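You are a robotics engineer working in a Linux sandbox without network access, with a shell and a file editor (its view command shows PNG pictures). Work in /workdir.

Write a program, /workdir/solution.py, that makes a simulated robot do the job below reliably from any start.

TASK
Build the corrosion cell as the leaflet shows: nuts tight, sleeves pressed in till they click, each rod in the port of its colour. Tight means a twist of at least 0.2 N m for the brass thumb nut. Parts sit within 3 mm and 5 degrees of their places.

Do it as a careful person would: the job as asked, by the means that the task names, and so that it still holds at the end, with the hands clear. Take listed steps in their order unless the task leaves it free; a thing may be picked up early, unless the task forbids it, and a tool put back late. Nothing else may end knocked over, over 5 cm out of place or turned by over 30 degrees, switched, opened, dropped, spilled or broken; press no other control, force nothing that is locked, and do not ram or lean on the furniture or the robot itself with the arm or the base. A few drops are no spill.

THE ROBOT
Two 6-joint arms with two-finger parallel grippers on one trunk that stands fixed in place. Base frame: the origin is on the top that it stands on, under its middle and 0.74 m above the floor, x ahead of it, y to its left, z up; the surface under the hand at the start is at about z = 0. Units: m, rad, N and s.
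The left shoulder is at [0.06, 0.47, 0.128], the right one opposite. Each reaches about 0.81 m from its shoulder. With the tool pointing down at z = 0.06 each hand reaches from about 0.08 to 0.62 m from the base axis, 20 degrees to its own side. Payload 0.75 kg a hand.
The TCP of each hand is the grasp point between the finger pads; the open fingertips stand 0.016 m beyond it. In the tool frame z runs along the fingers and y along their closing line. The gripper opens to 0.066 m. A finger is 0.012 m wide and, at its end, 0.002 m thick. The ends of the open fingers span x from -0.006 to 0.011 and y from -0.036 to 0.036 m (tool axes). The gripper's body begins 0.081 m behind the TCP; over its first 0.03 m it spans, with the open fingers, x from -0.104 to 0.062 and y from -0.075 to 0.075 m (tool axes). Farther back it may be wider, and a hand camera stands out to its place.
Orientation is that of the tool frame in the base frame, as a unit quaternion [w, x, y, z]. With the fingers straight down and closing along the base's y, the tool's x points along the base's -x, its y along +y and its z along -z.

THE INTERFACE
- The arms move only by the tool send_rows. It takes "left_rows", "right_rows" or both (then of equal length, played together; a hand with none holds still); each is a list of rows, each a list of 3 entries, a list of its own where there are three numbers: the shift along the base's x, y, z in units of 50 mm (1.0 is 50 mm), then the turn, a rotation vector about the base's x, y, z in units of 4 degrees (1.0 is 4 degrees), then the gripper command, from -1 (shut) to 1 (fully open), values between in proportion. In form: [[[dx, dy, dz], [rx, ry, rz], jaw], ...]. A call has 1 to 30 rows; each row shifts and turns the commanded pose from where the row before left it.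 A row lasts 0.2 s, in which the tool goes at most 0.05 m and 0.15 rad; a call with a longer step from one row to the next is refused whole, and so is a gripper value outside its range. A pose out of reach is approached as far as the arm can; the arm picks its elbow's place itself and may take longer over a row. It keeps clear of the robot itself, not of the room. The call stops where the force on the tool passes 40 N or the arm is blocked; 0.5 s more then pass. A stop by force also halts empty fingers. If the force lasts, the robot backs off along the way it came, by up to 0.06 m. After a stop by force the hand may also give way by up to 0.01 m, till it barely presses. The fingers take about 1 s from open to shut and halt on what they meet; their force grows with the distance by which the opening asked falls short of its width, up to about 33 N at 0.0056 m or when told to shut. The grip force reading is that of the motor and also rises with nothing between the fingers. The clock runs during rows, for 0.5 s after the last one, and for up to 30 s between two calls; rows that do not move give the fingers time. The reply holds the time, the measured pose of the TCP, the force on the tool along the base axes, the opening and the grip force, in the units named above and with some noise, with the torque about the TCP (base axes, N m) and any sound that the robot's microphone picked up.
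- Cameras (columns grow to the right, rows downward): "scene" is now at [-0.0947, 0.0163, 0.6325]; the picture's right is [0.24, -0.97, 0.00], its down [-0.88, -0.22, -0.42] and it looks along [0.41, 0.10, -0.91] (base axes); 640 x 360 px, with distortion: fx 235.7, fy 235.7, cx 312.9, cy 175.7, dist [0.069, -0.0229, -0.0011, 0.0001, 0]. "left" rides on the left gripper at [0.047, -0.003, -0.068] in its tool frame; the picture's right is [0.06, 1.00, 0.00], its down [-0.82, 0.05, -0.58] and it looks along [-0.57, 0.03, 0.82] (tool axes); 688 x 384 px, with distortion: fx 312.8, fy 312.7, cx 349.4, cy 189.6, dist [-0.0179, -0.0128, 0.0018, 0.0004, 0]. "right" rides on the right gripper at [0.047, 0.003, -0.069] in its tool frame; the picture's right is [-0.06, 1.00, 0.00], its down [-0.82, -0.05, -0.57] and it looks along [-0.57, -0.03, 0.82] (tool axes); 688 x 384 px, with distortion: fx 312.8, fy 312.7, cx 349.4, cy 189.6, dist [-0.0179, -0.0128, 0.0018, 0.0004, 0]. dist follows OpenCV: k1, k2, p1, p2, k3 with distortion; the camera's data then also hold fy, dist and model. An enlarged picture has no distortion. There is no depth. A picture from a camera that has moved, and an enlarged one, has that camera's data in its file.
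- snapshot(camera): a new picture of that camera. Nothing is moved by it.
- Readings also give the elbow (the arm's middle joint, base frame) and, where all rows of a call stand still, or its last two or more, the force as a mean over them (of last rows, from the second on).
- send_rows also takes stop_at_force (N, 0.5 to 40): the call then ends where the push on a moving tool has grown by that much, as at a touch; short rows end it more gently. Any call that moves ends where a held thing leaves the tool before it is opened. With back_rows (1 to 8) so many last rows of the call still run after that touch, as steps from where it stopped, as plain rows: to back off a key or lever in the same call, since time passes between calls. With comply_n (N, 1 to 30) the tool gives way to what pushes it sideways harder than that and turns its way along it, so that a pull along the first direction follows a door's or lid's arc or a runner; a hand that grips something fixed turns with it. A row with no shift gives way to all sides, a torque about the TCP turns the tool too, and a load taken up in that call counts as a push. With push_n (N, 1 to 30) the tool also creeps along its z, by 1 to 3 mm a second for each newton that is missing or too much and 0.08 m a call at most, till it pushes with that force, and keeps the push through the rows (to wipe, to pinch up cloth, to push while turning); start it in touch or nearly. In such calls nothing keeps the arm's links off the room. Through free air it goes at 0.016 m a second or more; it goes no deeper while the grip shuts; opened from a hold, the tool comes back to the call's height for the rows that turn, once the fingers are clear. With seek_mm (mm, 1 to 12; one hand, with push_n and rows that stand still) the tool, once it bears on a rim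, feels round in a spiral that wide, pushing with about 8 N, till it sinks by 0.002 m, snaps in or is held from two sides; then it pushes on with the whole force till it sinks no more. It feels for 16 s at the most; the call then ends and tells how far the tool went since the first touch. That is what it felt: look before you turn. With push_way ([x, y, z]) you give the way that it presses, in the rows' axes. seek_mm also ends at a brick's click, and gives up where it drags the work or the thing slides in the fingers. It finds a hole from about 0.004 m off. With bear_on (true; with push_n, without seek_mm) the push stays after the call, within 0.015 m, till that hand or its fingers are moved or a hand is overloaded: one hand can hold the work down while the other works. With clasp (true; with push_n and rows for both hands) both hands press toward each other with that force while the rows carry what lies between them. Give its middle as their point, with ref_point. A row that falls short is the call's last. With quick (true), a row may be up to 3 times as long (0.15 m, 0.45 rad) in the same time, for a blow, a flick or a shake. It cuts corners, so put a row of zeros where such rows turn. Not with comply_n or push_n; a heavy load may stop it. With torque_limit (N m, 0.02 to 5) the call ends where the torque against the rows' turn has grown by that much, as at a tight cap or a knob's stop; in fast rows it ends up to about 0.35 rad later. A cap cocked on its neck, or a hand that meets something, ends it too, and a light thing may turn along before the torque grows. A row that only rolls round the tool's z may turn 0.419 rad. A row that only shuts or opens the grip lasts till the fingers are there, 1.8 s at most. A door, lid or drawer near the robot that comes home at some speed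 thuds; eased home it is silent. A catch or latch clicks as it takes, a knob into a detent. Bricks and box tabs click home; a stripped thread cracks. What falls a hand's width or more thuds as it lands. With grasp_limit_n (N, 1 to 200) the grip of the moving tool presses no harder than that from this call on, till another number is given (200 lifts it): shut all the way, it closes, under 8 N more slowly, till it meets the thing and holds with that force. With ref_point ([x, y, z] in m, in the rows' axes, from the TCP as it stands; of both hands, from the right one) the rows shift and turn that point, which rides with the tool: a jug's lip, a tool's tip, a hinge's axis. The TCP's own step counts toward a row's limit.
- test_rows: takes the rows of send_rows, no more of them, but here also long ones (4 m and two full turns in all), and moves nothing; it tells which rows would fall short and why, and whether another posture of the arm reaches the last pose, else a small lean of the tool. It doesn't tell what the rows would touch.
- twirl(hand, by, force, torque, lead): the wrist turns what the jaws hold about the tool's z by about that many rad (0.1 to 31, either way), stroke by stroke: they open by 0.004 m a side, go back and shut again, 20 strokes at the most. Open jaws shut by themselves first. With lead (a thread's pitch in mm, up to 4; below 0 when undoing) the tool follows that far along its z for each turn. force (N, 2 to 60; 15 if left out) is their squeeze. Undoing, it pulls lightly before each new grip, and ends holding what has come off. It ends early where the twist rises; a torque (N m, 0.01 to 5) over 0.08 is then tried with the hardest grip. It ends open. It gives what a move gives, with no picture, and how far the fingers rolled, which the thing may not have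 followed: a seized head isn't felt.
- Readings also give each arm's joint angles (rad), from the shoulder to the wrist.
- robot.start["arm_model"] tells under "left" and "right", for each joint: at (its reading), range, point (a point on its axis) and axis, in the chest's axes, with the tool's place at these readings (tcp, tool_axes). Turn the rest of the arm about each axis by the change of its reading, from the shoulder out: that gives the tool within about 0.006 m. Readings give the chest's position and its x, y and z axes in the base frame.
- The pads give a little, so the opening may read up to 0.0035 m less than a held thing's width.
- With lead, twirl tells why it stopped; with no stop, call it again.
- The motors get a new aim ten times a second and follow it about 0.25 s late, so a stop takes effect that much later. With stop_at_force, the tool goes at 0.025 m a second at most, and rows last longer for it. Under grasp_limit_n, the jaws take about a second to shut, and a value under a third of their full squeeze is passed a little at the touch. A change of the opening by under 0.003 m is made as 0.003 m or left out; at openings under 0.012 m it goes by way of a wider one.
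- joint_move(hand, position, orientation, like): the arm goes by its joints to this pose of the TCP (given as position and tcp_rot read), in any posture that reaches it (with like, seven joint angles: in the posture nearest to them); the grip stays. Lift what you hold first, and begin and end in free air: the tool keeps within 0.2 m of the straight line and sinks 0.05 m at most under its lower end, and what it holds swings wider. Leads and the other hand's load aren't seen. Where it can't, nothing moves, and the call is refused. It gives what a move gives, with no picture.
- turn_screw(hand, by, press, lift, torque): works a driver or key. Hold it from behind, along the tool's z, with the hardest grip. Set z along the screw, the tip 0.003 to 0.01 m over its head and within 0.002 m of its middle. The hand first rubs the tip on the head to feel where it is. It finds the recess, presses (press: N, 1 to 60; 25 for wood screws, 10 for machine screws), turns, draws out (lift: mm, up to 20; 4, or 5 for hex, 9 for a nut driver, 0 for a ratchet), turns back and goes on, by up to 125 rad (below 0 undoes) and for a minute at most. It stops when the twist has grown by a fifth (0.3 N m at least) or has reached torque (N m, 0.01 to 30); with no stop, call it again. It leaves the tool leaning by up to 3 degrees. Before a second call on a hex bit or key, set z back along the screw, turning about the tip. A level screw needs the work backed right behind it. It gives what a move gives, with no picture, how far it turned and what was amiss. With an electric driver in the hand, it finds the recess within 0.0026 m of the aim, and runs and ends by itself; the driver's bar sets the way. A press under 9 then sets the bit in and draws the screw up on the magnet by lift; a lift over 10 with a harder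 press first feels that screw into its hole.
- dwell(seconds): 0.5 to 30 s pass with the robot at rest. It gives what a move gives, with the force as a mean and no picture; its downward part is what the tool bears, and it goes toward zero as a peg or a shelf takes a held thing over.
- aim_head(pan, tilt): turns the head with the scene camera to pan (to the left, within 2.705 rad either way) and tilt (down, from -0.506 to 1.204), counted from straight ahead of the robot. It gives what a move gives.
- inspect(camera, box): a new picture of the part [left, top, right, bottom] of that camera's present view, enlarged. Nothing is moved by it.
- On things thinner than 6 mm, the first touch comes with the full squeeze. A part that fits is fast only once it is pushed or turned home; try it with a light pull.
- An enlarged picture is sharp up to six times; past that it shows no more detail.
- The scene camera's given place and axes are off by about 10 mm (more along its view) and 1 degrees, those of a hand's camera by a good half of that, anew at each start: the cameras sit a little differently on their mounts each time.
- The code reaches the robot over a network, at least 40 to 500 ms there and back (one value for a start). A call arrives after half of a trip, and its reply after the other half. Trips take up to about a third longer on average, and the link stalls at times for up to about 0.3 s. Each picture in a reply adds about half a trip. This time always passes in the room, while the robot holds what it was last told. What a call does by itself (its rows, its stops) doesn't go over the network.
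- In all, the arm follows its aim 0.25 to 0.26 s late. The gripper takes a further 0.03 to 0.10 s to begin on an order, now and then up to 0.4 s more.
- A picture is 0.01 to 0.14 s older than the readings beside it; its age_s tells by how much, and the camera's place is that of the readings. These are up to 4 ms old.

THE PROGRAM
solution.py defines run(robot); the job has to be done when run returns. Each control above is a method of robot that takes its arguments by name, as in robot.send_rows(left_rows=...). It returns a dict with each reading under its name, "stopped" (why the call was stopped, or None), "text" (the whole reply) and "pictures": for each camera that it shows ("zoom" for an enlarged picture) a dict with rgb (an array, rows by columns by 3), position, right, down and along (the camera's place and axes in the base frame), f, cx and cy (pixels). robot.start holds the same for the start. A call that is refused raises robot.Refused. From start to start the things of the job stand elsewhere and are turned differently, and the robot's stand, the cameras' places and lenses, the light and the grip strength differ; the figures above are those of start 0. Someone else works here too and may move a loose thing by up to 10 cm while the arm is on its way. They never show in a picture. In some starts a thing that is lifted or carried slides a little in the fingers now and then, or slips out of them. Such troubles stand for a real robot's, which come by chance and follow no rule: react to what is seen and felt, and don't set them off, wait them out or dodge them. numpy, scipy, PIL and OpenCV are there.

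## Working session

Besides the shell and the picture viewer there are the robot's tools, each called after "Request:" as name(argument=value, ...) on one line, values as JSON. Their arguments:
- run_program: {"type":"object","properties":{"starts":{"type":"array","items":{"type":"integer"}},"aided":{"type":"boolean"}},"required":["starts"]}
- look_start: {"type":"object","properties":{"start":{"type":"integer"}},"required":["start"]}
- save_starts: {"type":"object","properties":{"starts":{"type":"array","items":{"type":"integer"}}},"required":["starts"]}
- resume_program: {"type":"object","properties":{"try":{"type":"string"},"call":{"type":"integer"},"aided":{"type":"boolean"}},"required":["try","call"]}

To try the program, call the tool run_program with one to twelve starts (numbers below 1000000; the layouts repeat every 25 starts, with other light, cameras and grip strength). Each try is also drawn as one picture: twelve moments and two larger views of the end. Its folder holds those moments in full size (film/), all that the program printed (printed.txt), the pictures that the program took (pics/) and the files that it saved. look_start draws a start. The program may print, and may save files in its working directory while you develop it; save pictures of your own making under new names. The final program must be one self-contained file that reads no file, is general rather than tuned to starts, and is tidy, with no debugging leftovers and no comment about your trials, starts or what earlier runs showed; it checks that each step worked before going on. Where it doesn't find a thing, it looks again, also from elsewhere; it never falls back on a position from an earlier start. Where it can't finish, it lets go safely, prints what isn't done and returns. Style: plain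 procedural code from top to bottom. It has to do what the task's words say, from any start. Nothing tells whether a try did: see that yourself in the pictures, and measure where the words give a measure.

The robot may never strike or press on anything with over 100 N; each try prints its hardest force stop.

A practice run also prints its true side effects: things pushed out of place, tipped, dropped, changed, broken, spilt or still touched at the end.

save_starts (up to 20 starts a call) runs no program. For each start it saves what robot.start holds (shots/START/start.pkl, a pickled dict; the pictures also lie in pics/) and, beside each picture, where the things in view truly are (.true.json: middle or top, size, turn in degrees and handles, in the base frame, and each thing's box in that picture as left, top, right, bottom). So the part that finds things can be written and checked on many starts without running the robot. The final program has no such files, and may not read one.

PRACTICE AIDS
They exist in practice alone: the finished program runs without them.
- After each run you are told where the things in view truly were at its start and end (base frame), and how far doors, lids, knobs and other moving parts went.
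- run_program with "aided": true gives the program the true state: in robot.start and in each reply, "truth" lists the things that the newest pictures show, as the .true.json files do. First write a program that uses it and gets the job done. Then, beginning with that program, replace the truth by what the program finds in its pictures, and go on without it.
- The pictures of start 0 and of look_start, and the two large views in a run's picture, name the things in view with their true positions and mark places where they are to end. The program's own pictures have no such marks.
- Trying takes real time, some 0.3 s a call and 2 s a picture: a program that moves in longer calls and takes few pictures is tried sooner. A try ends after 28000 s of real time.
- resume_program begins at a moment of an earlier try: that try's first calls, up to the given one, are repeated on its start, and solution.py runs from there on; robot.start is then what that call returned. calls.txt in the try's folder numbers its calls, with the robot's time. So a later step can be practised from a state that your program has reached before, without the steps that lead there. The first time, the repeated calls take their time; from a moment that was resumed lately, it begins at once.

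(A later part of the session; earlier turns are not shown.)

```bash
cd /workdir && cat src/g_handle.py
```

```text
# ---------------------------------------------------------------- measuring a part

def shows_colour(view, rod, T):
    """Whether the cap of a rod at T has the colour that it should have."""
    z = HANDLING[rod["kind"]]["height"]
    pixels = project(view, apply(T, lattice(-0.003, 0.003, -0.003, 0.003, z - 0.014, z + 0.002, 0.003)))
    hue, saturation, _ = cv2.cvtColor(sample(view["rgb"], pixels[None]), cv2.COLOR_RGB2HSV)[0].T
    right = (abs((hue - COLOURS[rod["colour"]][0] + 180) % 360 - 180) < 24) & (saturation > 0.18)
    return right.sum() >= 0.3 * in_sight(view, pixels).sum()


def measure(arm, part, radius):
    """Finds a part within a radius of where it is thought to be. Returns its pose, or None."""
    kind, guess = part["kind"], part["pose"]
    view = look(arm, extent(kind, guess, radius))
    if arm["load"] is not None:
        arm["load"]["pose"] = hand_at(arm) @ arm["grip"]
    lean = 0.05 if fallen(guess) else 0.02 if "rod" in kind else 0.01 if kind == "lid" else UPRIGHT
    slot = [([(0, 0, 0, RACK_DEPTH, 0.02)], guess)] if "rod" in kind and not fallen(guess) else []
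    others = screens(arm["things"], part) + slot
    doubt = [0.003, 0.003, 0.0015, lean, lean, 0.05 if kind in KEYED else 0]
    T, share, _ = search_model(view, MODELS[kind], guess, radius, doubt, others)[0]
    note('measure',part['name'],dbg(view,kind,(kind,T),others=others,T=T,guess=part['pose']),fmt(T),'%.2f'%share,'was',fmt(part['pose']),tru(kind,T))
    if share < (0.3 if kind in SURE else 0.45) or "rod" in kind and not shows_colour(view, part, T):
        return None
    return T if "rod" in kind or fallen(guess) else upright(*T[:3, 3], yaw_of(T))


def is_taken(things, part, T):
    """Whether another small part is known to be where this one would be at T."""
    return any(length(head_of(t["kind"], t["pose"]) - head_of(part["kind"], T)) < 0.012 for t in things
               if t is not part and t["kind"] in SMALL and t["pose"] is not None)


def see_lie(arm, part, place):
    """Looks how a small part stands or lies near a place. Returns the evidence for it and its pose, or 0 and None."""
    kind, things, span = part["kind"], arm["things"], 0.07 if "rod" in part["kind"] else 0.025
    view = look(arm, place + lattice(-span, span, -span, span, 0, 0.025, 1))
    others = screens([thing for thing in things if thing is not part], {"pose": pose(place)})
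    weight, T, share = fit_any_way(view, kind, place, 0.014, others)
    note('lie',part['name'],dbg(view,'lie_'+kind,(kind,T),others=others,T=T,p=place),place*1e3,fmt(T),'tilt %.0f evidence %.0f share %.2f'%(tilt_of(T)/DEG,weight,share),tru(kind,T))
    if "rod" in kind:
        weight *= 2 if shows_colour(view, part, T) else 0
    if is_taken(things, part, T) or share < 0.45 or weight < LEAST_EVIDENCE:
        return 0.0, None
    return weight, T if fallen(T) else upright(*T[:3, 3])


def check_lie(arm, part):
    """Makes sure that a small part has not fallen, or lies just as it seemed to."""
    kind, seemed = part["kind"], part["pose"]
    _, T = see_lie(arm, part, np.r_[head_of(kind, seemed)[:2], lowest(kind, seemed)])
    if T is not None and (fallen(T) or fallen(seemed)):
        part["pose"] = T
        if T[:3, 2] @ seemed[:3, 2] < math.cos(15 * DEG):
            raise Trouble("the %s does not lie as it seemed to" % part["name"])


def locate(arm, part, radius):
    """Measures a part anew; one that is not there counts as lost."""
    set_pose(arm["things"], part, measure(arm, part, radius))
    if part["pose"] is None:
        raise Trouble("the %s is not where it was" % part["name"])


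def see_load(arm):
    """Measures how the held part sits in the fingers."""
    kind = arm["load"]["kind"]
    view = look(arm, extent(kind, hand_at(arm) @ arm["grip"], 0.008))
    hand, model = hand_at(arm), MODELS[kind]
    pinch = hand @ pose((0, 0, 0.008))
    part = inverse(pinch) @ hand @ arm["grip"]

    def edges_of(T, view):
        points, tangents, _ = outline(model, T @ part, view)
        return apply(part, points), tangents @ part[:3, :3].T

    def fit(slide, swing, lean):
        doubt = [0.002, 0.001, 0.002, 0.4 * lean, lean, 0.03 if model["radius"] > 0.02 else 0]
        T, share, _ = fit_edges([view], edges_of, pinch @ pose((0, 0, slide), rot_y(swing)), doubt, 0.003, model["faint"])
        return share - 0.3 * abs(swing), T

    fits = [fit(*start) for start in [(0, 0, 0.006), (0.003, 0, 0.006), (0, 0, 0.05), (0.003, 0, 0.05),
                                      (0, 0.04, 0.05), (0, -0.04, 0.05)]]
    if max(share for share, _ in fits) < 0.55:
        fits += [fit(0.006, 0, 0.02)] + [fit(0.001, 0.12 * k, 0.08) for k in (-3, -2, -1, 1, 2, 3)]
    share, T = max(fits, key=lambda entry: entry[0])
    note('load',kind,dbg(view,'load_'+kind,(kind,T@part),T=T@part,hand=hand,grip=arm['grip'],width=arm['width']),'%.2f'%share,difference(pinch,T)*[1e3,1e3,1e3,57.3,57.3,57.3],fmt(T@part),tru(kind,T@part))
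    if share > (0.3 if kind in SURE else 0.4):
        arm["grip"] = inverse(hand) @ T @ part


# ---------------------------------------------------------------- choosing grips

HOVER = 0.045       # how far from a part the hand stops to look at it
LOOSE = 0.007       # how far the fingers open to let go
PAD_MIDDLE = 0.002  # along the tool's x


def grasp_pose(T, hold, heading, pitch):
    """The pose of a hand that has this hold on a part at T."""
    R, axis = tool_axes(heading, pitch), T[:3, 2]
    if fallen(T):
        R = rot_exp(np.cross(axis, R[:, 1]) * (axis @ R[:, 1]) * (-1 if hold["lengthwise"] else 1)) @ R
    pinch = apply(T, (0, 0, hold["height"])) + hold["aside"] * R[:, 1]
    hand = pose(pinch - R @ (PAD_MIDDLE, 0, TIP[2] - hold["depth"]), R)
    tips = apply(hand, FINGER_EDGES[1])[:, 2].min()
    return raised(hand, max(0.0, lowest(hold["kind"], T) + 2 * MM - tips)) if hold["kind"] in SMALL else hand


def backed_off(T, distance):
    return shifted(T, -distance * T[:3, 2])


def pose_cost(arm, poses, opening, around, least=1.5 * MM):
    """How awkward or tight it is to move the hand between these poses; infinite if it cannot be done."""
    postures = [joints_for(arm, T) for T in poses]
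    if any(q is None for q in postures) or np.ptp(postures, axis=0).max() > 1.2:
        return math.inf
    balls = hand_points(opening)
    gap = min(clearance(arm["side"], q, T, balls, around) for q, T in zip(postures, poses))
    return math.inf if gap < least else max(map(strain, postures)) + 0.01 / min(gap - least + 0.0025, 0.03)


def pick_cost(arm, hold, T, around):
    return pose_cost(arm, [T, backed_off(T, HOVER), raised(T, hold["lift"])], hold["opening"], around)


def place_cost(arm, hold, T, around, least=-0.5 * MM):
    askew = abs(T[2, 1])
    if T[2, 2] > -0.35 or askew > 0.2:
        return math.inf
    return 5 * askew + pose_cost(arm, [T, raised(T, hold["rise"])], hold["width"] + LOOSE, around, least)


def repeat_cost(arm, part, heading):
    """What it costs to try a grip again that is like earlier ones on the same part."""
    return 0.7 * sum(side == arm["side"] and abs(wrap(h - heading)) < 0.5 for side, h in part["tried"])


def plan_grasp(arms, part, seat):
    """The best arm, and hold, heading and pitch, to take a part such that it can then be put on its seat."""
    kind, turn = part["kind"], yaw_of(seat) - yaw_of(part["pose"])
    around, liked = obstacles(arms[0]["things"], [part]), 15 * DEG if "rod" in kind else 0.0
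    best = (math.inf, None, None)
    for pitch in sorted(np.arange(-4, 10) * 5 * DEG, key=lambda pitch: abs(pitch - liked - 0.01)):
        extra = 3 * abs(pitch - liked) + 12 * max(0, pitch - 20 * DEG)
        for arm in arms if extra + 0.6 < best[0] else ():
            for hold in usual_holds(kind):
                places = [place_cost(arm, hold, grasp_pose(seat, hold, h + turn, pitch), around) for h in HEADINGS]
                for heading, place in zip(HEADINGS, places if kind in KEYED else [min(places)] * len(places)):
                    if extra + place < best[0]:
                        T = grasp_pose(part["pose"], hold, heading, pitch)
                        cost = extra + place + pick_cost(arm, hold, T, around) + repeat_cost(arm, part, heading)
                        best = (cost, arm, (hold, heading, pitch)) if cost < best[0] else best
    return best


def aslant_cost(arm, hold, T, around, least=0.0):
    return hold["cost"] + pose_cost(arm, [T, backed_off(T, HOVER)], hold["opening"], around, least)


def plan_righting(arms, part, targets, holds):
    """The best arm, and hold, heading and pitch, to take a part however it lies, and the target to bring it to."""
    T, around = part["pose"], obstacles(arms[0]["things"], [part])
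    along = abs(np.array([tool_axes(heading)[:, 1] for heading in HEADINGS]) @ T[:3, 2])
    hows = [(hold, heading, pitch) for hold in holds for pitch in np.arange(-11, 12) * 5 * DEG
            for heading in HEADINGS[along > 0.98 if hold["lengthwise"] else along < 0.09]]
    picks = [(aslant_cost(arm, how[0], grasp_pose(T, *how), around) + repeat_cost(arm, part, how[1]), arm, how)
             for arm in arms for how in hows]
    best, considered = (math.inf, None, None, None), set()
    for cost, arm, how in sorted(picks, key=lambda entry: entry[0]):
        grip = inverse(grasp_pose(T, *how)) @ T
        manner = (arm["side"], how[0]["height"], round(math.atan2(grip[0, 2], grip[2, 2]) / (5 * DEG)))
        for target in targets if cost + 0.3 < best[0] and manner not in considered else ():
            total = cost + min(place_cost(arm, how[0], target @ upright(0, 0, 0, turn) @ inverse(grip), around)
                               for turn in HEADINGS)
            best = (total, arm, how, target) if total < best[0] else best
        considered.add(manner)
    return best


def turned_to_suit(arm, seat):
    """The seat, turned about its axis as suits the arm best unless the held part is keyed."""
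    part, around = arm["load"], obstacles(arm["things"], [arm["load"]])
    turns = [upright(0, 0, 0, turn) for turn in np.arange(1 if part["kind"] in KEYED else 72) * 5 * DEG]
    for least in (-0.5 * MM, -4 * MM):
        costs = [place_cost(arm, arm["hold"], seat @ turn @ inverse(arm["grip"]), around, least) for turn in turns]
        if min(costs) < math.inf:
            return turns[int(np.argmin(costs))]
    raise Trouble("the %s cannot be put in its place as it is held" % part["name"])


# ---------------------------------------------------------------- taking hold

def close_in(arm, T):
    """Brings the hand from its hover onto a pose."""
    glide(arm, backed_off(T, 0.025))
    glide(arm, T, 0.008)
    settle(arm, T, 1.2 * MM, 1.2 * MM)
    note('closed in',fmt(inverse(T)@hand_at(arm)))
    if length((hand_at(arm) - T)[:3, 3]) > 0.004:
        raise Trouble("the %s hand does not get to its place" % arm["side"])


def grips(arm):
    return -0.0045 < arm["width"] - arm["hold"]["width"] < 0.003 and arm["width"] > 0.0018


def pick(arm, part, how, aslant=False):
    """Takes a part and lifts it, straight up or back along the fingers."""
    hold, heading, _ = how
    arm["hold"], arm["opening"] = hold, hold["opening"]
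    part["tried"].append((arm["side"], heading))
    travel(arm, backed_off(grasp_pose(part["pose"], *how), HOVER))
    if part["kind"] in ("nut", "sleeve") or fallen(part["pose"]):
        check_lie(arm, part)
    locate(arm, part, 0.012)
    T = grasp_pose(part["pose"], *how)
    if aslant_cost(arm, hold, T, obstacles(arm["things"], [part]), -4 * MM) == math.inf:
        raise Trouble("there is less room round the %s than there seemed to be" % part["name"])
    close_in(arm, T)
    if not fallen(part["pose"]):
        locate(arm, part, 0.003)
    shut(arm)
    note('closed',arm['width'],arm['reply'][arm['side']+'_grip_force'])
    if not grips(arm):
        raise Trouble("the %s was missed" % part["name"])
    arm["load"], arm["grip"], part["home"] = part, inverse(hand_at(arm)) @ part["pose"], part["pose"]
    if aslant:
        glide(arm, raised(backed_off(hand_at(arm), HOVER), 0.01), 0.01)
    else:
        lift(arm, hold["lift"])
    learn_sag(arm, 1.0)
    if not grips(arm):
        raise Trouble("the %s slipped out" % part["name"])
    see_load(arm)


# ---------------------------------------------------------------- putting down

def foot_at(arm, q=None):
    """The place of the held part's foot, or of the empty hand."""
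    return (hand_at(arm, q) @ (np.eye(4) if arm["load"] is None else arm["grip"]))[:3, 3]


def levers(arm, q):
    """How the held part's foot, or the empty hand, moves as each joint turns."""
    return np.array([foot_at(arm, q + 0.001 * joint) - foot_at(arm, q) for joint in np.eye(6)]) / 0.001


def dipped(arm, q, depth):
    """The posture q lowered at the shoulder alone, which moves things at its own height straight down."""
    return q + SHOULDER_JOINT * depth / length((foot_at(arm, q) - SHOULDER[arm["side"]])[:2])


def dip(arm, depth, step=0.003):
    """Lowers the hand at the shoulder alone."""
    start, n = arm["aim"].copy(), math.ceil(depth / step)
    start[1] = arm["q"][1]
    path = [dipped(arm, start, depth * t) for t in np.arange(n + 1) / n]
    play_freely(arm, [q + SHOULDER_JOINT * friction(start) for q in path + path[-1:]] + path[-1:])


def rub_in(arm, mouth, depth):
    """Presses lightly at the shoulder while waist and wrist circle, so that a part on the rim of its seat drops in."""
    start = arm["aim"].copy()
    start[1] = arm["q"][1]
    end, band = dipped(arm, start, depth), friction(start)
    moves, miss = levers(arm, start)[[0, 4], :2], (foot_at(arm) - mouth[:3, 3])[:2]
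    end[[0, 4]] -= np.linalg.lstsq(moves.T, miss * (1 - MM / max(length(miss), MM)), rcond=0.1)[0]
    radii = np.interp(np.arange(20), (0, 7, 13, 19), (1, 2.5, 2.5, 0)) * MM
    path = [end + (math.cos(a) * (band[0] + r / length(moves[0])), band[1], 0, 0,
                   math.sin(a) * (band[4] + r / max(length(moves[1]), 0.15)), 0)
            for a, r in zip(np.arange(20) * math.pi / 3, radii)]
    play_freely(arm, path + [end + SHOULDER_JOINT * band, end])


def come_down(arm, goal):
    """Shakes the joints to the middle of their friction just above a posture, and lowers the shoulder onto it."""
    band, above = friction(goal) + 0.0015, dipped(arm, goal, -0.004)
    play_freely(arm, [above + band * (a, -abs(a) - 0.5, a, a, a, a) for a in DITHER[2:]]
                + [goal + SHOULDER_JOINT * band] * 2 + [goal])


def line_up(arm, mouth):
    """Brings the held part to rest a little above the mouth of its seat, such that the shoulder can lower it in."""
    for attempt in range(8):
        come_down(arm, dipped(arm, need_joints(arm, mouth @ inverse(arm["grip"])), -0.005 if attempt else -0.008))
        if attempt == 0:
            see_load(arm)
        else:
            look(arm)
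        height = foot_at(arm)[2] - mouth[2, 3]
        miss = (foot_at(arm, dipped(arm, arm["q"], height)) - mouth[:3, 3])[:2]
        note('line_up',miss*1e3,'%.1f'%(height*1e3),(arm['q']-arm['aim'])*1e3)
        if length(miss) < (0.45 + 0.08 * attempt) * MM and height > 0.5 * MM:
            return
        learn_sag(arm, 0.8 if attempt == 0 else 0.4)


def sink(arm, T):
    """Lowers the hand straight toward T, against whatever it meets."""
    play_freely(arm, against_friction(arm["aim"], straight_path(arm, hand_at(arm, arm["aim"]), T, 0.005)))
    note('sink',(hand_at(arm)[:3,3]-T[:3,3])*1e3,arm['force'],arm['width'])


def enter(arm, mouth, depth):
    """Brings the held part this deep, and upright, into the mouth of its seat."""
    above = lambda: foot_at(arm)[2] - mouth[2, 3]
    leans = lambda: tilt_of(inverse(mouth) @ hand_at(arm) @ arm["grip"]) > 6 * DEG
    for _ in range(3):
        if above() < 0.002:
            lift(arm, 0.008 - above())
        glide(arm, raised(mouth, 0.012) @ inverse(arm["grip"]))
        line_up(arm, mouth)
        dip(arm, above() + depth + 0.001)
        note('dipped to %.1f of %.1f'%(above()*1e3,-depth*1e3),(foot_at(arm)-mouth[:3,3])*1e3,arm['force'])
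        for press in (0.006, 0.009):
            if -0.6 * depth < above() < 2.5 * MM and not leans():
                rub_in(arm, mouth, press)
                see_load(arm)
                note('rubbed to %.1f'%(above()*1e3),(foot_at(arm)-mouth[:3,3])*1e3,arm['force'])
        if above() < -0.55 * depth and not leans():
            return
    raise Trouble("the %s does not enter its seat" % arm["load"]["name"])


def lower(arm, seat, entry, rest):
    """Lowers the held part into a seat that it enters at one height and comes to rest in at another.

    A nut or a sleeve fits its seat closely and so shows how far the arm is off, which is allowed for from then on.
    """
    height = lambda: foot_at(arm)[2] - seat[2, 3]
    seat = shifted(seat, arm["drift"])
    enter(arm, raised(seat, entry), min(entry - rest, 0.01))
    if arm["load"]["kind"] in ("nut", "sleeve") and seat[2, 3] > 0.05:
        arm["drift"] = np.clip(arm["drift"] + 0.5 * (foot_at(arm) - seat[:3, 3]) * (1, 1, 0), -1.3 * MM, 1.3 * MM)
    for beyond in (0.002, 0.006, 0.011):
        if height() > rest + 1.2 * MM:
            sink(arm, raised(seat, rest - beyond) @ inverse(arm["grip"]))
    if height() > rest + 3.5 * MM:
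        see_load(arm)
    note('lowered to %.1f'%(height()*1e3),(foot_at(arm)-seat[:3,3])*1e3,'drift',arm['drift']*1e3)
    if height() > rest + 3.5 * MM:
        raise Trouble("the %s sticks above its seat" % arm["load"]["name"])


def let_go(arm):
    """Eases the push without pulling at the part, opens the fingers and rises."""
    part = arm["load"]
    part["pose"] = hand_at(arm) @ arm["grip"]
    play_freely(arm, [dipped(arm, arm["q"], 0.002)] * 2)
    set_opening(arm, arm["hold"]["width"] + LOOSE)
    arm["load"] = None
    lift(arm, 0.05)


def set_down(arm, place):
    """Puts the held part on the bench, or stands a rod in its slot of the rack."""
    part = arm["load"]
    place = place if fallen(place) else upright(*place[:3, 3], yaw_of(place))
    travel(arm, raised(place, arm["hold"]["lift"]) @ inverse(arm["grip"]))
    if "rod" in part["kind"] and not fallen(place):
        lower(arm, place, RACK_DEPTH, 0.0)
    else:
        see_load(arm)
        T = raised(place, 0.008) @ inverse(arm["grip"])
        glide(arm, T)
        settle(arm, T, 2 * MM, 3 * MM)
        dip(arm, foot_at(arm)[2] - place[2, 3] + 0.004)
        note('set down',(foot_at(arm)-place[:3,3])*1e3,arm['force'])
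    let_go(arm)
    part["pose"] = place


def set_down_here(arm):
    """Lowers the held part onto whatever is under it, and lets go."""
    T = hand_at(arm, arm["aim"])
    play(arm, straight_path(arm, T, raised(T, -foot_at(arm)[2] - 0.003), 0.005), stop_at_force=6)
    let_go(arm)


def back_off(arm):
    """Frees a hand after trouble: it puts back what it still holds, and rises."""
    part = arm["load"]
    if part is not None and not grips(arm):
        part["pose"] = arm["load"] = None
    if arm["load"] is not None:
        lift(arm, arm["hold"]["rise"] if foot_at(arm)[2] < 0.13 else 0.02)
        see_load(arm)
        set_down(arm, part["home"])
    elif not arm["parked"]:
        set_opening(arm, min(FULL_OPENING, max(arm["opening"], arm["width"] + LOOSE)))
        lift(arm, 0.05)
```

```bash
cd /workdir && cat src/h_survey.py
```

```text
# ---------------------------------------------------------------- looking round

# Heading and pitch of the views from which an arm is calibrated.
CALIBRATION_VIEWS = [(0, 0), (1.7, 0.1), (0, 0.4), (-1.7, -0.15), (-2.6, -0.3)]


def reach_of(arm, T):
    return length((T[:3, 3] - SHOULDER[arm["side"]])[:2])


def nearest_arm(job, point):
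    return min(job["arms"], key=lambda arm: reach_of(arm, pose(point)))


def scene_view(job):
    """The whole bench as the scene camera sees it, with the arms out of the way."""
    robot = job["robot"]
    for arm in job["arms"]:
        park(arm)
    picture = robot.snapshot(camera="scene")["pictures"]["scene"]
    whole = make_view(picture, given_pose(picture) @ job["eye"])
    xs, ys = np.linspace(*BENCH[:2], 4), np.linspace(*BENCH[2:], 4)
    boxes = [zoom_box(whole, [(x, y, 0) for x in xs[i:i + 2] for y in ys[j:j + 2]], 107) for i, j in np.ndindex(3, 3)]
    view = mosaic([robot.inspect(camera="scene", box=box)["pictures"]["zoom"] for box in boxes], whole["camera"])
    note('scene view',dbg(view,'scene'))
    return view


def lookouts(job):
    """From where to search the bench by hand (arm, point, heading, pitch): under the lid and behind the rack first."""
    rack, stand = the(job["things"], "rack")["pose"], the(job["things"], "stand")["pose"]
    points = [] if rack is None else [apply(rack, (0.09, y, 0)) for y in (0.06, -0.12)]
    points += [] if stand is None else [stand[:3, 3] * (1, 1, 0) + d for d in ((0.11, 0, 0), (0.05, -0.12, 0))]
    points += [np.array([x, y, 0]) for y in (-0.45, -0.18, 0.15, 0.42) for x in (0.18, 0.36, 0.54)]
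    sides = [] if stand is None or loose(job["things"], "lid") else [(arm, a) for arm in job["arms"] for a in (-1.1, 1.1)]
    return [(arm, stand[:3, 3], a, 0.3) for arm, a in sides] + [(nearest_arm(job, p), p, 0.0, 0.0) for p in points]


def search_from(job, lost, arm, point, heading, pitch):
    """Looks at a point of the bench with a hand's camera, and more closely at all that may be a lost small part.

    Returns the leads to small parts: the evidence, the name and the pose.
    """
    things, leads = job["things"], []
    try:
        place = viewpoint(arm, point, 0.28, heading, pitch, 0.04)
    except Trouble:
        return leads
    arm["opening"] = FULL_OPENING
    travel(arm, place)
    view = look(arm)
    note('search view',point*1e3,dbg(view,'search'))
    take_stock(things, view, whole=False)
    for part in lost:
        if "rod" in part["kind"] and part["pose"] is not None:
            part["pose"] = measure(arm, part, 0.012)
    for name, part in {part["name"]: part for part in lost if part["kind"] in SMALL and part["pose"] is None}.items():
        near = [p for p in stray_places(view, part, things) if length(p - view["camera"][:3, 3]) < 0.4]
        leads += [(weight, name, T) for weight, T in (see_lie(arm, part, p) for p in near) if T is not None]
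    return leads


def follow_leads(things, lost, leads, least):
    """Gives lost parts the poses of the best leads that have at least this much evidence."""
    for weight, name, T in sorted(leads, key=lambda lead: -lead[0]):
        part = next((part for part in lost if part["name"] == name and part["pose"] is None), None)
        if part is not None and weight >= least and not is_taken(things, part, T):
            part["pose"] = T


def find(job, wanted):
    """Looks for those of the wanted things that are lost: with the scene camera, then from place to place by hand."""
    things, hints, leads = job["things"], [], []
    still_lost = lambda: [thing for thing in wanted if thing["pose"] is None]
    lost = still_lost()
    if not lost:
        return
    view = scene_view(job)
    take_stock(things, view)
    for part in lost:
        if part["kind"] in SMALL and part["pose"] is not None:
            hints.append(head_of(part["kind"], part["pose"]))
            part["pose"] = None
    for part in lost:
        for place in stray_places(view, part, things)[:6] if part["kind"] in SMALL else ():
            hints += [place] if all(length(place - hint) > 0.05 for hint in hints) else []
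    note('searching',[t['name'] for t in lost],np.array(hints).reshape(-1,3)[:,:2].round(2).tolist())
    for lookout in [(nearest_arm(job, hint), hint, 0.0, 0.0) for hint in hints] + lookouts(job):
        if still_lost():
            leads += search_from(job, still_lost(), *lookout)
            follow_leads(things, lost, leads, CLEAR_EVIDENCE)
    follow_leads(things, lost, leads, 0)
    if still_lost():
        raise Trouble("not to be found: " + ", ".join(thing["name"] for thing in still_lost()))


def sight(arm, part, heading, pitch):
    """Looks at a large part from one more side, and calibrates the arm by all that it has seen."""
    kind, model = part["kind"], MODELS[part["kind"]]
    middle = apply(part["pose"], (0, 0, 0.6 * model["middle"]))
    travel(arm, viewpoint(arm, middle, 0.24 if kind == "lid" else 0.29, heading, pitch, 0.025))
    if not arm["sightings"] and not calibrate_fingers(arm):
        raise Trouble("the %s camera does not see its fingers" % arm["side"])
    T, share, _ = fit_part(look(arm), kind, part["pose"], 0.09, 0.04)
    if share > 0.4:
        view = look(arm, extent(kind, T, 0.008))
        T, share, covariance = fit_model([view], model, T, [0.01, 0.01, 0.008, 0.05, 0.05, 0.08], 0.003)
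        note('sight',arm['side'],dbg(view,'cal_'+kind,(kind,T),T=T),fmt(T),'%.2f'%share,'was',fmt(part['pose']),tru(kind,T))
    if share < 0.6:
        set_pose(arm["things"], part, None)
        raise Trouble("the %s is not where it was" % kind)
    set_pose(arm["things"], part, add_sighting(arm, view, T, covariance, kind))


def calibrate(job, arm):
    """Calibrates an arm on the stand and, if that is on its side, the lid. The second arm takes over the first's frame."""
    things = job["things"]
    stand, lid = the(things, "stand"), the(things, "lid")
    find(job, [thing for thing in things if thing["kind"] not in ("nut", "sleeve")])
    marks = [stand, lid] if nearest_arm(job, lid["pose"][:3, 3]) is arm else [stand]
    marks.sort(key=lambda part: reach_of(arm, part["pose"]) + 0.1 * (part is lid))
    known = stand["pose"] if arm["other"]["sightings"] else None
    arm["sightings"] = []
    for part, views in zip(marks, (CALIBRATION_VIEWS, CALIBRATION_VIEWS[:2])):
        for heading, pitch in views:
            sight(arm, part, heading, pitch)
    if known is not None:
        arm["base"] = known @ inverse(stand["pose"]) @ arm["base"]
    places = calibrate_arm(arm)
    misses = [length((camera_at(arm, s["q"]) @ s["seen"] - places[s["mark"]])[:3, 3]) for s in arm["sightings"]]
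    note('calibrated',arm['side'],np.array(misses)*1e3,'offsets',arm['offsets']*1e3,'base',fmt(arm['base']))
    if max(misses) > 0.003 or apart(arm["base"], np.eye(4)) > 0.07:
        for other in job["arms"]:
            other["sightings"], other["base"] = [], np.eye(4)
        raise Trouble("the %s arm's views do not agree" % arm["side"])
    for kind, T in places.items():
        set_pose(things, the(things, kind), T)


def range_scene_camera(job):
    """Finds how far the scene camera is off along its view, by the size of the large round parts, and takes stock."""
    job["eye"] = np.eye(4)
    view = scene_view(job)

    def score(eye):
        moved, total = dict(view, camera=view["camera"] @ eye), 0.0
        for kind in ("stand", "gasket", "lid"):
            plain = dict(MODELS[kind], rims=MODELS[kind]["rims"][:2], flanks=[])
            fits = [search_model(moved, plain, upright(*place), 0.02, [0.004] * 3 + [0.025, 0.025, 0])[0]
                    for place in spots(moved, kind, 2, 0.0)]
            total += max([share - abs(T[2, 3]) / 0.05 for T, share, _ in fits], default=0.0)
        return total

    job["eye"] = max((pose((0, 0, 0.015 * k)) for k in sorted(range(-4, 5), key=abs)), key=score)
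    note('range',job['eye'][2,3])
    take_stock(job["things"], dict(view, camera=view["camera"] @ job["eye"]))


def calibrate_scene_camera(job):
    """Sets the scene camera right by the stand and the lid, and finds everything else again."""
    things, view = job["things"], scene_view(job)
    points, pixels = [], []
    for kind in KEYED:
        T, share, _ = fit_part(view, kind, the(things, kind)["pose"], 0.09, 0.04)
        if share < 0.6:
            set_pose(things, the(things, kind), None)
            raise Trouble("the %s is not where it was" % kind)
        edge = outline(MODELS[kind], T, view)[0][::20]
        points.append(apply(the(things, kind)["pose"], edge))
        pixels.append(project(view, apply(T, edge)))

    def misfit(x):
        error = project(dict(view, camera=nudged(view["camera"], x)), np.vstack(points)) - np.vstack(pixels)
        return np.r_[x / 0.015, error.ravel() / 1.5]

    x = robust_fit(misfit, robust_fit(misfit, np.zeros(6), 6), 6)
    note('eye',x*1e3,'misfit %.2f'%(1.5*abs(misfit(x)[6:]).max()))
    if abs(misfit(x)[6:]).max() > 3:
        the(things, "lid")["pose"] = None
        raise Trouble("the scene camera and the hands' cameras do not agree")
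    job["eye"] = nudged(job["eye"], x)
    for thing in things:
        thing["doubt"], thing["pose"] = 0.0, thing["pose"] if thing["kind"] in KEYED else None
    take_stock(things, dict(view, camera=nudged(view["camera"], x)))
    note('stock',*['\n   %s %s %s'%(t['name'],t['pose'] is not None and fmt(t['pose']),t['pose'] is not None and tru(t['kind'],t['pose'])) for t in things])


def calibrate_all(job):
    """Calibrates both arms and the scene camera."""
    for arm in job["arms"]:
        arm["sightings"], arm["base"] = [], np.eye(4)
    range_scene_camera(job)
    for arm in job["arms"]:
        calibrate(job, arm)
    calibrate_scene_camera(job)
```

```bash
cd /workdir && cat src/i_steps.py src/z_main.py
```

```text
# ---------------------------------------------------------------- putting a part in its place

def look_at_cell(arm, heading=0.0):
    """Views the cell from above and measures where it stands."""
    mark = cell_mark(arm["things"])
    travel(arm, viewpoint(arm, apply(the(arm["things"], "stand")["pose"], (0, 0, 0.08)), 0.24, heading))
    locate(arm, mark, 0.012)


def check_seated(arm, part, seat):
    """Looks whether a part that was let go sits on its seat, and if so makes it part of the cell."""
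    things, kind = arm["things"], part["kind"]
    stand, pinch = the(things, "stand"), (0, 0, HANDLING[kind]["height"])
    for heading in (None, 0.0, 1.6)[1 if MODELS[kind]["radius"] > 0.02 else 0:]:
        part["pose"] = stand["pose"] @ seat
        if heading is not None:
            travel(arm, viewpoint(arm, apply(part["pose"], pinch), 0.2, heading))
        if kind != "lid":
            locate(arm, cell_mark(things), 0.008)
        part["pose"] = stand["pose"] @ seat
        T = measure(arm, part, 0.008)
        if T is not None:
            error = apply(T, pinch) - apply(part["pose"], pinch)
            note('seated',part['name'],error*1e3)
            if length(error[:2]) < 3 * MM and abs(error[2]) < 3 * MM:
                x, y, _ = apply(inverse(part["pose"]), T[:3, 3])
                part["seat"] = seat @ pose((x, y, 0)) if kind == "jar" else seat
                return
    part["pose"] = T
    raise Trouble("the %s does not sit in its place" % part["name"])


def install(arm, part, how, seat):
    """Takes a loose part and puts it on its seat, which is given in the stand's frame."""
    things, kind = arm["things"], part["kind"]
    stand, handling = the(things, "stand"), HANDLING[kind]
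    if kind == "lid":
        look_at_cell(arm)
    pick(arm, part, how, aslant=fallen(part["pose"]))
    seat = seat @ turned_to_suit(arm, stand["pose"] @ seat)
    travel(arm, raised(stand["pose"] @ seat, handling["rise"]) @ inverse(arm["grip"]))
    see_load(arm)
    if kind != "lid":
        locate(arm, cell_mark(things), 0.012)
    before = clicks(arm)
    lower(arm, stand["pose"] @ seat, handling["entry"], handling["rest"])
    if kind == "sleeve" and how[2] < 7 * DEG:
        press(arm, stand["pose"] @ seat @ inverse(arm["grip"]), before)
    let_go(arm)
    part["fast"] = clicks(arm) > before if kind == "sleeve" else kind != "nut"
    if clicks(arm) < before:
        in_port(things, "sleeve", seat)["fast"] = False
    check_seated(arm, part, raised(seat, 0.0 if part["fast"] else handling["rest"]))


def in_turn(job, parts, seats):
    """The parts, led by the one for the first of the seats, chosen such that one hand reaches each part and its seat."""
    cell = the(job["things"], "stand")["pose"]
    costs = [[min(max(0, reach_of(arm, part["pose"]) - 0.5) ** 2 + 3 * max(0, reach_of(arm, cell @ seat) - 0.5) ** 2
                  for arm in job["arms"]) for part in parts] for seat in seats]
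    return [parts[i] for i in linear_sum_assignment(costs)[1]]


def free_places(job, part, room):
    """Places on the bench, well apart, with this much room for a part; those that both hands reach come first."""
    points, places = lattice(0.12, 0.48, -0.36, 0.36, 0, 0, 0.03), []
    points = points[distances(points + 0.01 * UP, obstacles(job["things"], [part])) > room]
    for point in sorted(points, key=lambda p: max(reach_of(arm, pose(p)) for arm in job["arms"])):
        places += [point] if all(length(point - place) > 0.1 for place in places) else []
    return places


def bring_nearer(job, part, seat):
    """Moves a part to a free place on the bench from which it can be brought to its seat. Returns whether it could."""
    arms = job["arms"]
    for point in free_places(job, part, MODELS[part["kind"]]["radius"] + 0.025)[:6]:
        place = upright(*point, yaw_of(part["pose"]))
        cost, arm, how = plan_grasp(arms, part, place)
        if cost < math.inf and plan_grasp(arms, dict(part, pose=place, tried=[]), seat)[0] < math.inf:
            note('PLAN','NEARER',arm['side'],np.array(how[1:])/DEG,cost,fmt(place))
            pick(arm, part, how)
            set_down(arm, place @ turned_to_suit(arm, place))
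            part["tried"] = []
            return True
    return False


def handy_lies(job, part, places):
    """Poses in which a small part can be laid on one of these places such that a hand can stand it up from there."""
    kind, hold, around, lies = part["kind"], HANDLING[part["kind"]], obstacles(job["things"], [part]), []
    for place in places:
        costs = []
        for heading in HEADINGS[::2]:
            T = resting(kind, rot_z(heading) @ rot_y(math.pi / 2), place)
            if distances(load_points(kind, T)[:, :3], around).min() > 0.015:
                hands = [grasp_pose(T, hold, heading, -0.75), grasp_pose(T, hold, heading + math.pi, 0.75)]
                costs.append((min(aslant_cost(arm, hold, hand, around) for arm in job["arms"] for hand in hands), T))
        lies += [T for cost, T in costs if cost < min(cost for cost, _ in costs) + 1]
    return lies


def rescue(job, part):
    """Moves a small part that has fallen or is hard to get at to a free place. Returns whether it could.

    The part is stood up if the hand can turn that far, else laid down or left on its head. A rod is always laid down.
    """
    kind, places = part["kind"], (free_places(job, part, 0.07) + free_places(job, part, 0.04))[:5]
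    for tilt in (90,) if "rod" in kind else (0, 90, 180):
        targets = handy_lies(job, part, places) if tilt == 90 else [resting(kind, rot_y(tilt * DEG), p) for p in places]
        cost, arm, how, target = plan_righting(job["arms"], part, targets, usual_holds(kind) + other_holds(kind))
        note('PLAN','RESCUE',part['name'],fmt(part['pose']),cost,arm and (arm['side'],how[0]["height"],np.array(how[1:])/DEG,fmt(target)))
        if cost < math.inf:
            pick(arm, part, how, aslant=True)
            part["home"], part["tried"] = target @ turned_to_suit(arm, target), []
            set_down(arm, part["home"])
            return True
    return False


def plan_install(arms, part, seat):
    """The cost of bringing a part straight to its seat, the arm for it and its grip."""
    if not fallen(part["pose"]):
        return plan_grasp(arms, part, seat)
    return plan_righting(arms, part, [seat], usual_holds(part["kind"]) if "rod" in part["kind"] else [])[:3]


def make_handier(job, part, seat):
    """Moves a part that no hand can bring straight to its seat. Returns whether it could."""
    if fallen(part["pose"]):
        return rescue(job, part)
    return "rod" not in part["kind"] and (bring_nearer(job, part, seat) or part["kind"] in SMALL and rescue(job, part))


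def install_next(job, name, seats):
    """Puts one of the loose parts of this name on the first of the seats that are left for them."""
    things = job["things"]
    find(job, things)
    parts = in_turn(job, [thing for thing in things if thing["name"] == name and thing["seat"] is None], seats)
    seat, leaflet = the(things, "stand")["pose"] @ seats[0], the(things, "leaflet")
    on_the_cell = [part for part in parts if lowest(part["kind"], part["pose"]) > 0.08]
    parts = on_the_cell or parts
    for _ in range(5):
        for part in parts:
            cost, arm, how = plan_install(job["arms"], part, seat)
            note('PLAN',part['name'],arm and arm['side'],how and np.array(how[1:])/DEG,cost)
            if cost < math.inf:
                return install(arm, part, how, seats[0])
        if not any(make_handier(job, part, seat) for part in parts):
            if leaflet["doubt"] < 0:
                break
            leaflet["doubt"] = -SPARE
    for part in parts:
        part["pose"] = None
    raise Trouble("no hand can bring the %s to its place" % name)


# ---------------------------------------------------------------- working on a part in the cell

def upright_hand(job, part, opening, pose_of, turns):
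    """The arm, and heading and pitch, with which a hand works on a part of the cell as nearly upright as can be."""
    around, options = obstacles(job["things"], [part]), []
    for arm in job["arms"]:
        for pitch in np.arange(9) * 1.5 * DEG:
            for heading in bearing(arm["side"], part["pose"][:3, 3]) + np.array(turns):
                T = pose_of(part, heading, pitch)
                cost = pose_cost(arm, [T, backed_off(T, HOVER)], opening, around)
                options.append((cost + 12 * pitch, len(options), arm, heading, pitch))
    cost, _, arm, heading, pitch = min(options)
    note('UPRIGHT',part['name'],arm['side'],heading/DEG,pitch/DEG,cost)
    if cost == math.inf:
        raise Trouble("no hand reaches the %s in its place" % part["name"])
    return arm, heading, pitch


def hover_over(job, part, opening, pose_of, turns):
    """Brings a hand over a part of the cell, measures the cell, and returns the arm, its heading and its pitch."""
    find(job, job["things"])
    arm, heading, pitch = upright_hand(job, part, opening, pose_of, turns)
    arm["opening"] = opening
    travel(arm, backed_off(pose_of(part, heading, pitch), HOVER))
    locate(arm, cell_mark(job["things"]), 0.012)
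    return arm, heading, pitch


# ---------------------------------------------------------------- the sleeves

# The height, on each part, of the face that the fingertips press on, and their opening for it.
PRESSING = {"sleeve": (0.0225, 0.0125), "rod": (0.113, 0.008), "long rod": (0.131, 0.008)}


def in_port(things, kind, seat):
    """The sleeve or rod that sits on the axis of a seat, or None."""
    return next((t for t in things if kind in t["kind"] and t["seat"] is not None and apart(t["seat"], seat) < 0.01), None)


def press(arm, T, before):
    """Pushes straight down, ever harder, till one more click is heard or the hand sinks past T."""
    start = arm["q"].copy()
    for force in np.arange(9, 39, 3):
        if clicks(arm) > before or hand_at(arm)[2, 3] < T[2, 3] - 0.003 or length(arm["force"]) > 36:
            return
        if play(arm, [start - force * levers(arm, start)[:, 2] / STIFFNESS] * 2):
            return
        note('press',force,(hand_at(arm)[:3,3]-T[:3,3])*1e3,arm['force'],arm['width'])


def fingertips_on(part, heading, pitch):
    R = tool_axes(heading, pitch)
    return pose(apply(part["pose"], (0, 0, PRESSING[part["kind"]][0])) - R @ TIP, R)


def press_home(job, sleeve):
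    """Presses with the fingertips on a sleeve that stands in its port, or on the cap of the rod in it."""
    part = in_port(job["things"], "rod", sleeve["seat"]) or sleeve
    arm, heading, pitch = hover_over(job, part, PRESSING[part["kind"]][1], fingertips_on, HEADINGS)
    T, before = fingertips_on(part, heading, pitch), clicks(arm)
    close_in(arm, raised(T, 0.005 if part is sleeve else 0.013))
    dip(arm, hand_at(arm)[2, 3] - T[2, 3] + 0.002)
    press(arm, T, before)
    glide(arm, hand_at(arm))
    lift(arm, 0.05)
    if clicks(arm) > before:
        sleeve["fast"] = True


# ---------------------------------------------------------------- the nuts

LEAD = 1.25 * MM / (2 * math.pi)    # the thread's way for each rad
SNUG, TIGHT, FIRM = 0.1, 0.22, 0.3      # twists in N m; the task asks for 0.2
NUT_OPENING = 0.037


def on_nut(nut, heading, pitch):
    return grasp_pose(nut["pose"], HANDLING["nut"], heading, pitch) @ pose((PAD_MIDDLE, 0, 0))


def nut_height(nut):
    return nut["seat"][2, 3] - NUT_SEAT * MM


def set_nut_height(things, nut, height):
    nut["seat"] = raised(nut["seat"], float(np.clip(height, 0, HANDLING["nut"]["rest"])) - nut_height(nut))
    nut["pose"] = the(things, "stand")["pose"] @ nut["seat"]


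def surround_nut(job, nut):
    """Puts open fingers round a nut on its stud. Returns the arm and the angles between which its hand can roll."""
    arm, heading, pitch = hover_over(job, nut, NUT_OPENING + 0.003, on_nut, [0.0])
    arm["hold"] = HANDLING["nut"]
    close_in(arm, on_nut(nut, heading, pitch))
    around, balls, span = obstacles(job["things"], [nut]), hand_points(NUT_OPENING), []
    for sign in (-1, 1):
        postures = [np.r_[arm["aim"][:5], sign * a] for a in np.arange(0.5, 2.65, 0.15)]
        free = [clearance(arm["side"], q, hand_at(arm, q), balls[len(FINGER_POINTS) * 2:], around) > 0.012 for q in postures]
        span.append(postures[max(0, (free + [False]).index(False) - 1)][5])
    note('span',span)
    return arm, span


def regrip(arm, nut, angle, force):
    """Lets go of the nut, rolls back to an angle, follows the nut down and grips it again."""
    set_opening(arm, NUT_OPENING)
    stopped = roll(arm, angle)
    for attempt in range(3):
        above = hand_at(arm)[2, 3] - on_nut(nut, 0.0, 0.0)[2, 3]
        if above > (1.2 + attempt) * MM and not stopped:
            learn_sag(arm, 1.0 if attempt else 0.0)
            dip(arm, above - 0.3 * MM)
    shut(arm, force)
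    note('regrip',(hand_at(arm)[:3,3]-on_nut(nut,0,0)[:3,3])*1e3,arm['width'],arm['reply'][arm['side']+'_grip_force'])
    if stopped or not grips(arm):
        raise Trouble("the fingers lost a nut")


def turn_nut(arm, nut, angle, step, **limit):
    """Rolls the gripped nut on by an angle. Returns whether the twist reached the limit on the way."""
    start, height = arm["q"][5], nut_height(nut)
    set_nut_height(arm["things"], nut, height - angle * LEAD)
    stopped = roll(arm, arm["aim"][5] + angle, step, **limit)
    note('turned %.2f of %.2f'%(arm['q'][5]-start,angle),limit,'lag %.1f torque %.2f'%((arm['aim'][5]-arm['q'][5])*1e3,arm['reply'][arm['side']+'_ft_torque'][2]),arm['force'],(hand_at(arm)[:3,3]-on_nut(nut,0,0)[:3,3])*1e3)
    set_nut_height(arm["things"], nut, height - (arm["q"][5] - start) * LEAD)
    if not grips(arm) or stopped and "torque" not in stopped:
        raise Trouble("the fingers lost a nut")
    return bool(stopped)


def leave_nut(arm):
    set_opening(arm, NUT_OPENING)
    lift(arm, 0.05)


def run_down(job, nut):
    """Spins a nut down, with a light grip, till it is a little above the lid, which one nut alone would tilt."""
    arm, (low, high) = surround_nut(job, nut)
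    while nut_height(nut) > 1.4 * MM:
        angle = min(high - low, (nut_height(nut) - 1.2 * MM) / LEAD)
        regrip(arm, nut, max(low, min(-angle / 2, high - angle)), 14)
        turn_nut(arm, nut, angle, 0.4)
    leave_nut(arm)


def snug_down(job, nut):
    """Turns a nut till it bears on the lid."""
    arm, (low, high) = surround_nut(job, nut)
    for _ in range(math.ceil(30 / (high - low))):
        regrip(arm, nut, low, 200)
        if turn_nut(arm, nut, high - low, 0.3, torque_limit=SNUG):
            return leave_nut(arm)
    raise Trouble("a nut does not come down on the lid")


def tighten(job, nut):
    """Turns a nut in short strokes, since slipping fingers drag the cell, till it is tight, and then a little more."""
    arm, _ = surround_nut(job, nut)
    for _ in range(12):
        regrip(arm, nut, -0.5, 200)
        if turn_nut(arm, nut, 0.8, 0.1, torque_limit=TIGHT):
            nut["fast"] = True
            turn_nut(arm, nut, 0.45, 0.08, torque_limit=FIRM)
            return leave_nut(arm)
    raise Trouble("a nut does not get tight")
# ---------------------------------------------------------------- the job

def persist(job, step, *arguments, tries=5):
    """Carries out a step; after trouble it frees the hands and begins the step again."""
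    for attempt in range(tries):
        try:
            for arm in job["arms"] if attempt else ():
                back_off(arm)
            note('STEP',step.__name__,[a for a in arguments if isinstance(a,str)],checkpoint(job))
            return step(job, *arguments)
        except (Trouble, job["robot"].Refused) as trouble:
            note('TROUBLE',trouble,trouble_picture(job))
            print("Trouble:", trouble)
    raise Trouble("a step failed %d times" % tries)


def install_all(job, name, places):
    """Puts the parts of a name on their seats, given in mm in the stand's frame."""
    seats = [pose(np.array(place) * MM) for place in places]
    for done in range(len(seats) - sum(t["name"] == name and t["seat"] is None for t in job["things"]), len(seats)):
        persist(job, install_next, name, seats[done:], tries=10)


def press_sleeves(job):
    """Presses on the sleeves, on those in doubt first, till there has been a click for every one."""
    sleeves, arm = [thing for thing in job["things"] if thing["kind"] == "sleeve"], job["arms"][0]
    for also_fast in (False, False, True):
        for sleeve in sleeves:
            if clicks(arm) < len(sleeves) and (also_fast or not sleeve["fast"]):
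                persist(job, press_home, sleeve, tries=3)
    for sleeve in sleeves:
        sleeve["fast"] = sleeve["fast"] or clicks(arm) >= len(sleeves)


def build_cell(job):
    """The leaflet's steps, in their order."""
    things = job["things"]
    of_kind = lambda kind: [thing for thing in things if thing["kind"] == kind]
    install_all(job, "jar", [(0, 0, JAR_SEAT)])
    install_all(job, "gasket", [(*the(things, "jar")["seat"][:2, 3] / MM, GASKET_SEAT)])
    install_all(job, "lid", [(0, 0, LID_SEAT)])

    install_all(job, "nut", [(x, y, NUT_SEAT) for x, y in STUDS])
    if len(loose(things, "sleeve")) == len(PORTS):
        for step in (run_down, snug_down, tighten):
            for nut in of_kind("nut"):
                persist(job, step, nut, tries=3)

    install_all(job, "sleeve", [(x, y, LID_SEAT + z - SPIGOT) for _, (x, y, z) in PORTS[::-1]])
    press_sleeves(job)

    for colour in dict(PORTS):
        install_all(job, colour + " rod", [(x, y, ROD_SEAT) for c, (x, y, _) in PORTS if c == colour])
    press_sleeves(job)


def new_job(robot):
    things, sounds = new_things(), []
    right, left = (new_arm(robot, side, things, sounds) for side in ("right", "left"))
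    right["other"], left["other"] = left, right
    return {"robot": robot, "things": things, "arms": [right, left], "eye": np.eye(4)}


def clear_the_view(job):
    """Lifts the hands well over the bench, of which nothing is known yet, and turns the head toward it."""
    for arm in job["arms"]:
        if hand_at(arm)[2, 3] < 0.3:
            play_freely(arm, [arm["aim"] - SHOULDER_JOINT * a for a in (0.1, 0.2, 0.3)])
        park(arm)
    job["robot"].aim_head(pan=0.0, tilt=1.0)


def clear_the_hands(job):
    for arm in job["arms"]:
        if arm["load"] is not None:
            back_off(arm)
        park(arm)


def free_the_hands(job):
    for arm in job["arms"]:
        if arm["load"] is not None:
            set_down_here(arm)
        park(arm)


def run(robot):
    job = new_job(robot)
    try:
        persist(job, clear_the_view)
        persist(job, calibrate_all)
        build_cell(job)
    except Trouble as trouble:
        print("Stopped:", trouble)
    for step, tries in ((clear_the_hands, 3), (free_the_hands, 1)):
        try:
            persist(job, step, tries=tries)
        except Trouble:
            print("The hands are not clear.")
    parts = [thing for thing in job["things"] if thing["kind"] in HANDLING]
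    undone = [part["name"] + (" not in place" if part["seat"] is None else " not fast")
              for part in parts if part["seat"] is None or not part["fast"]]
    print("Not done: " + ", ".join(undone) if undone else "The cell is built.")
```

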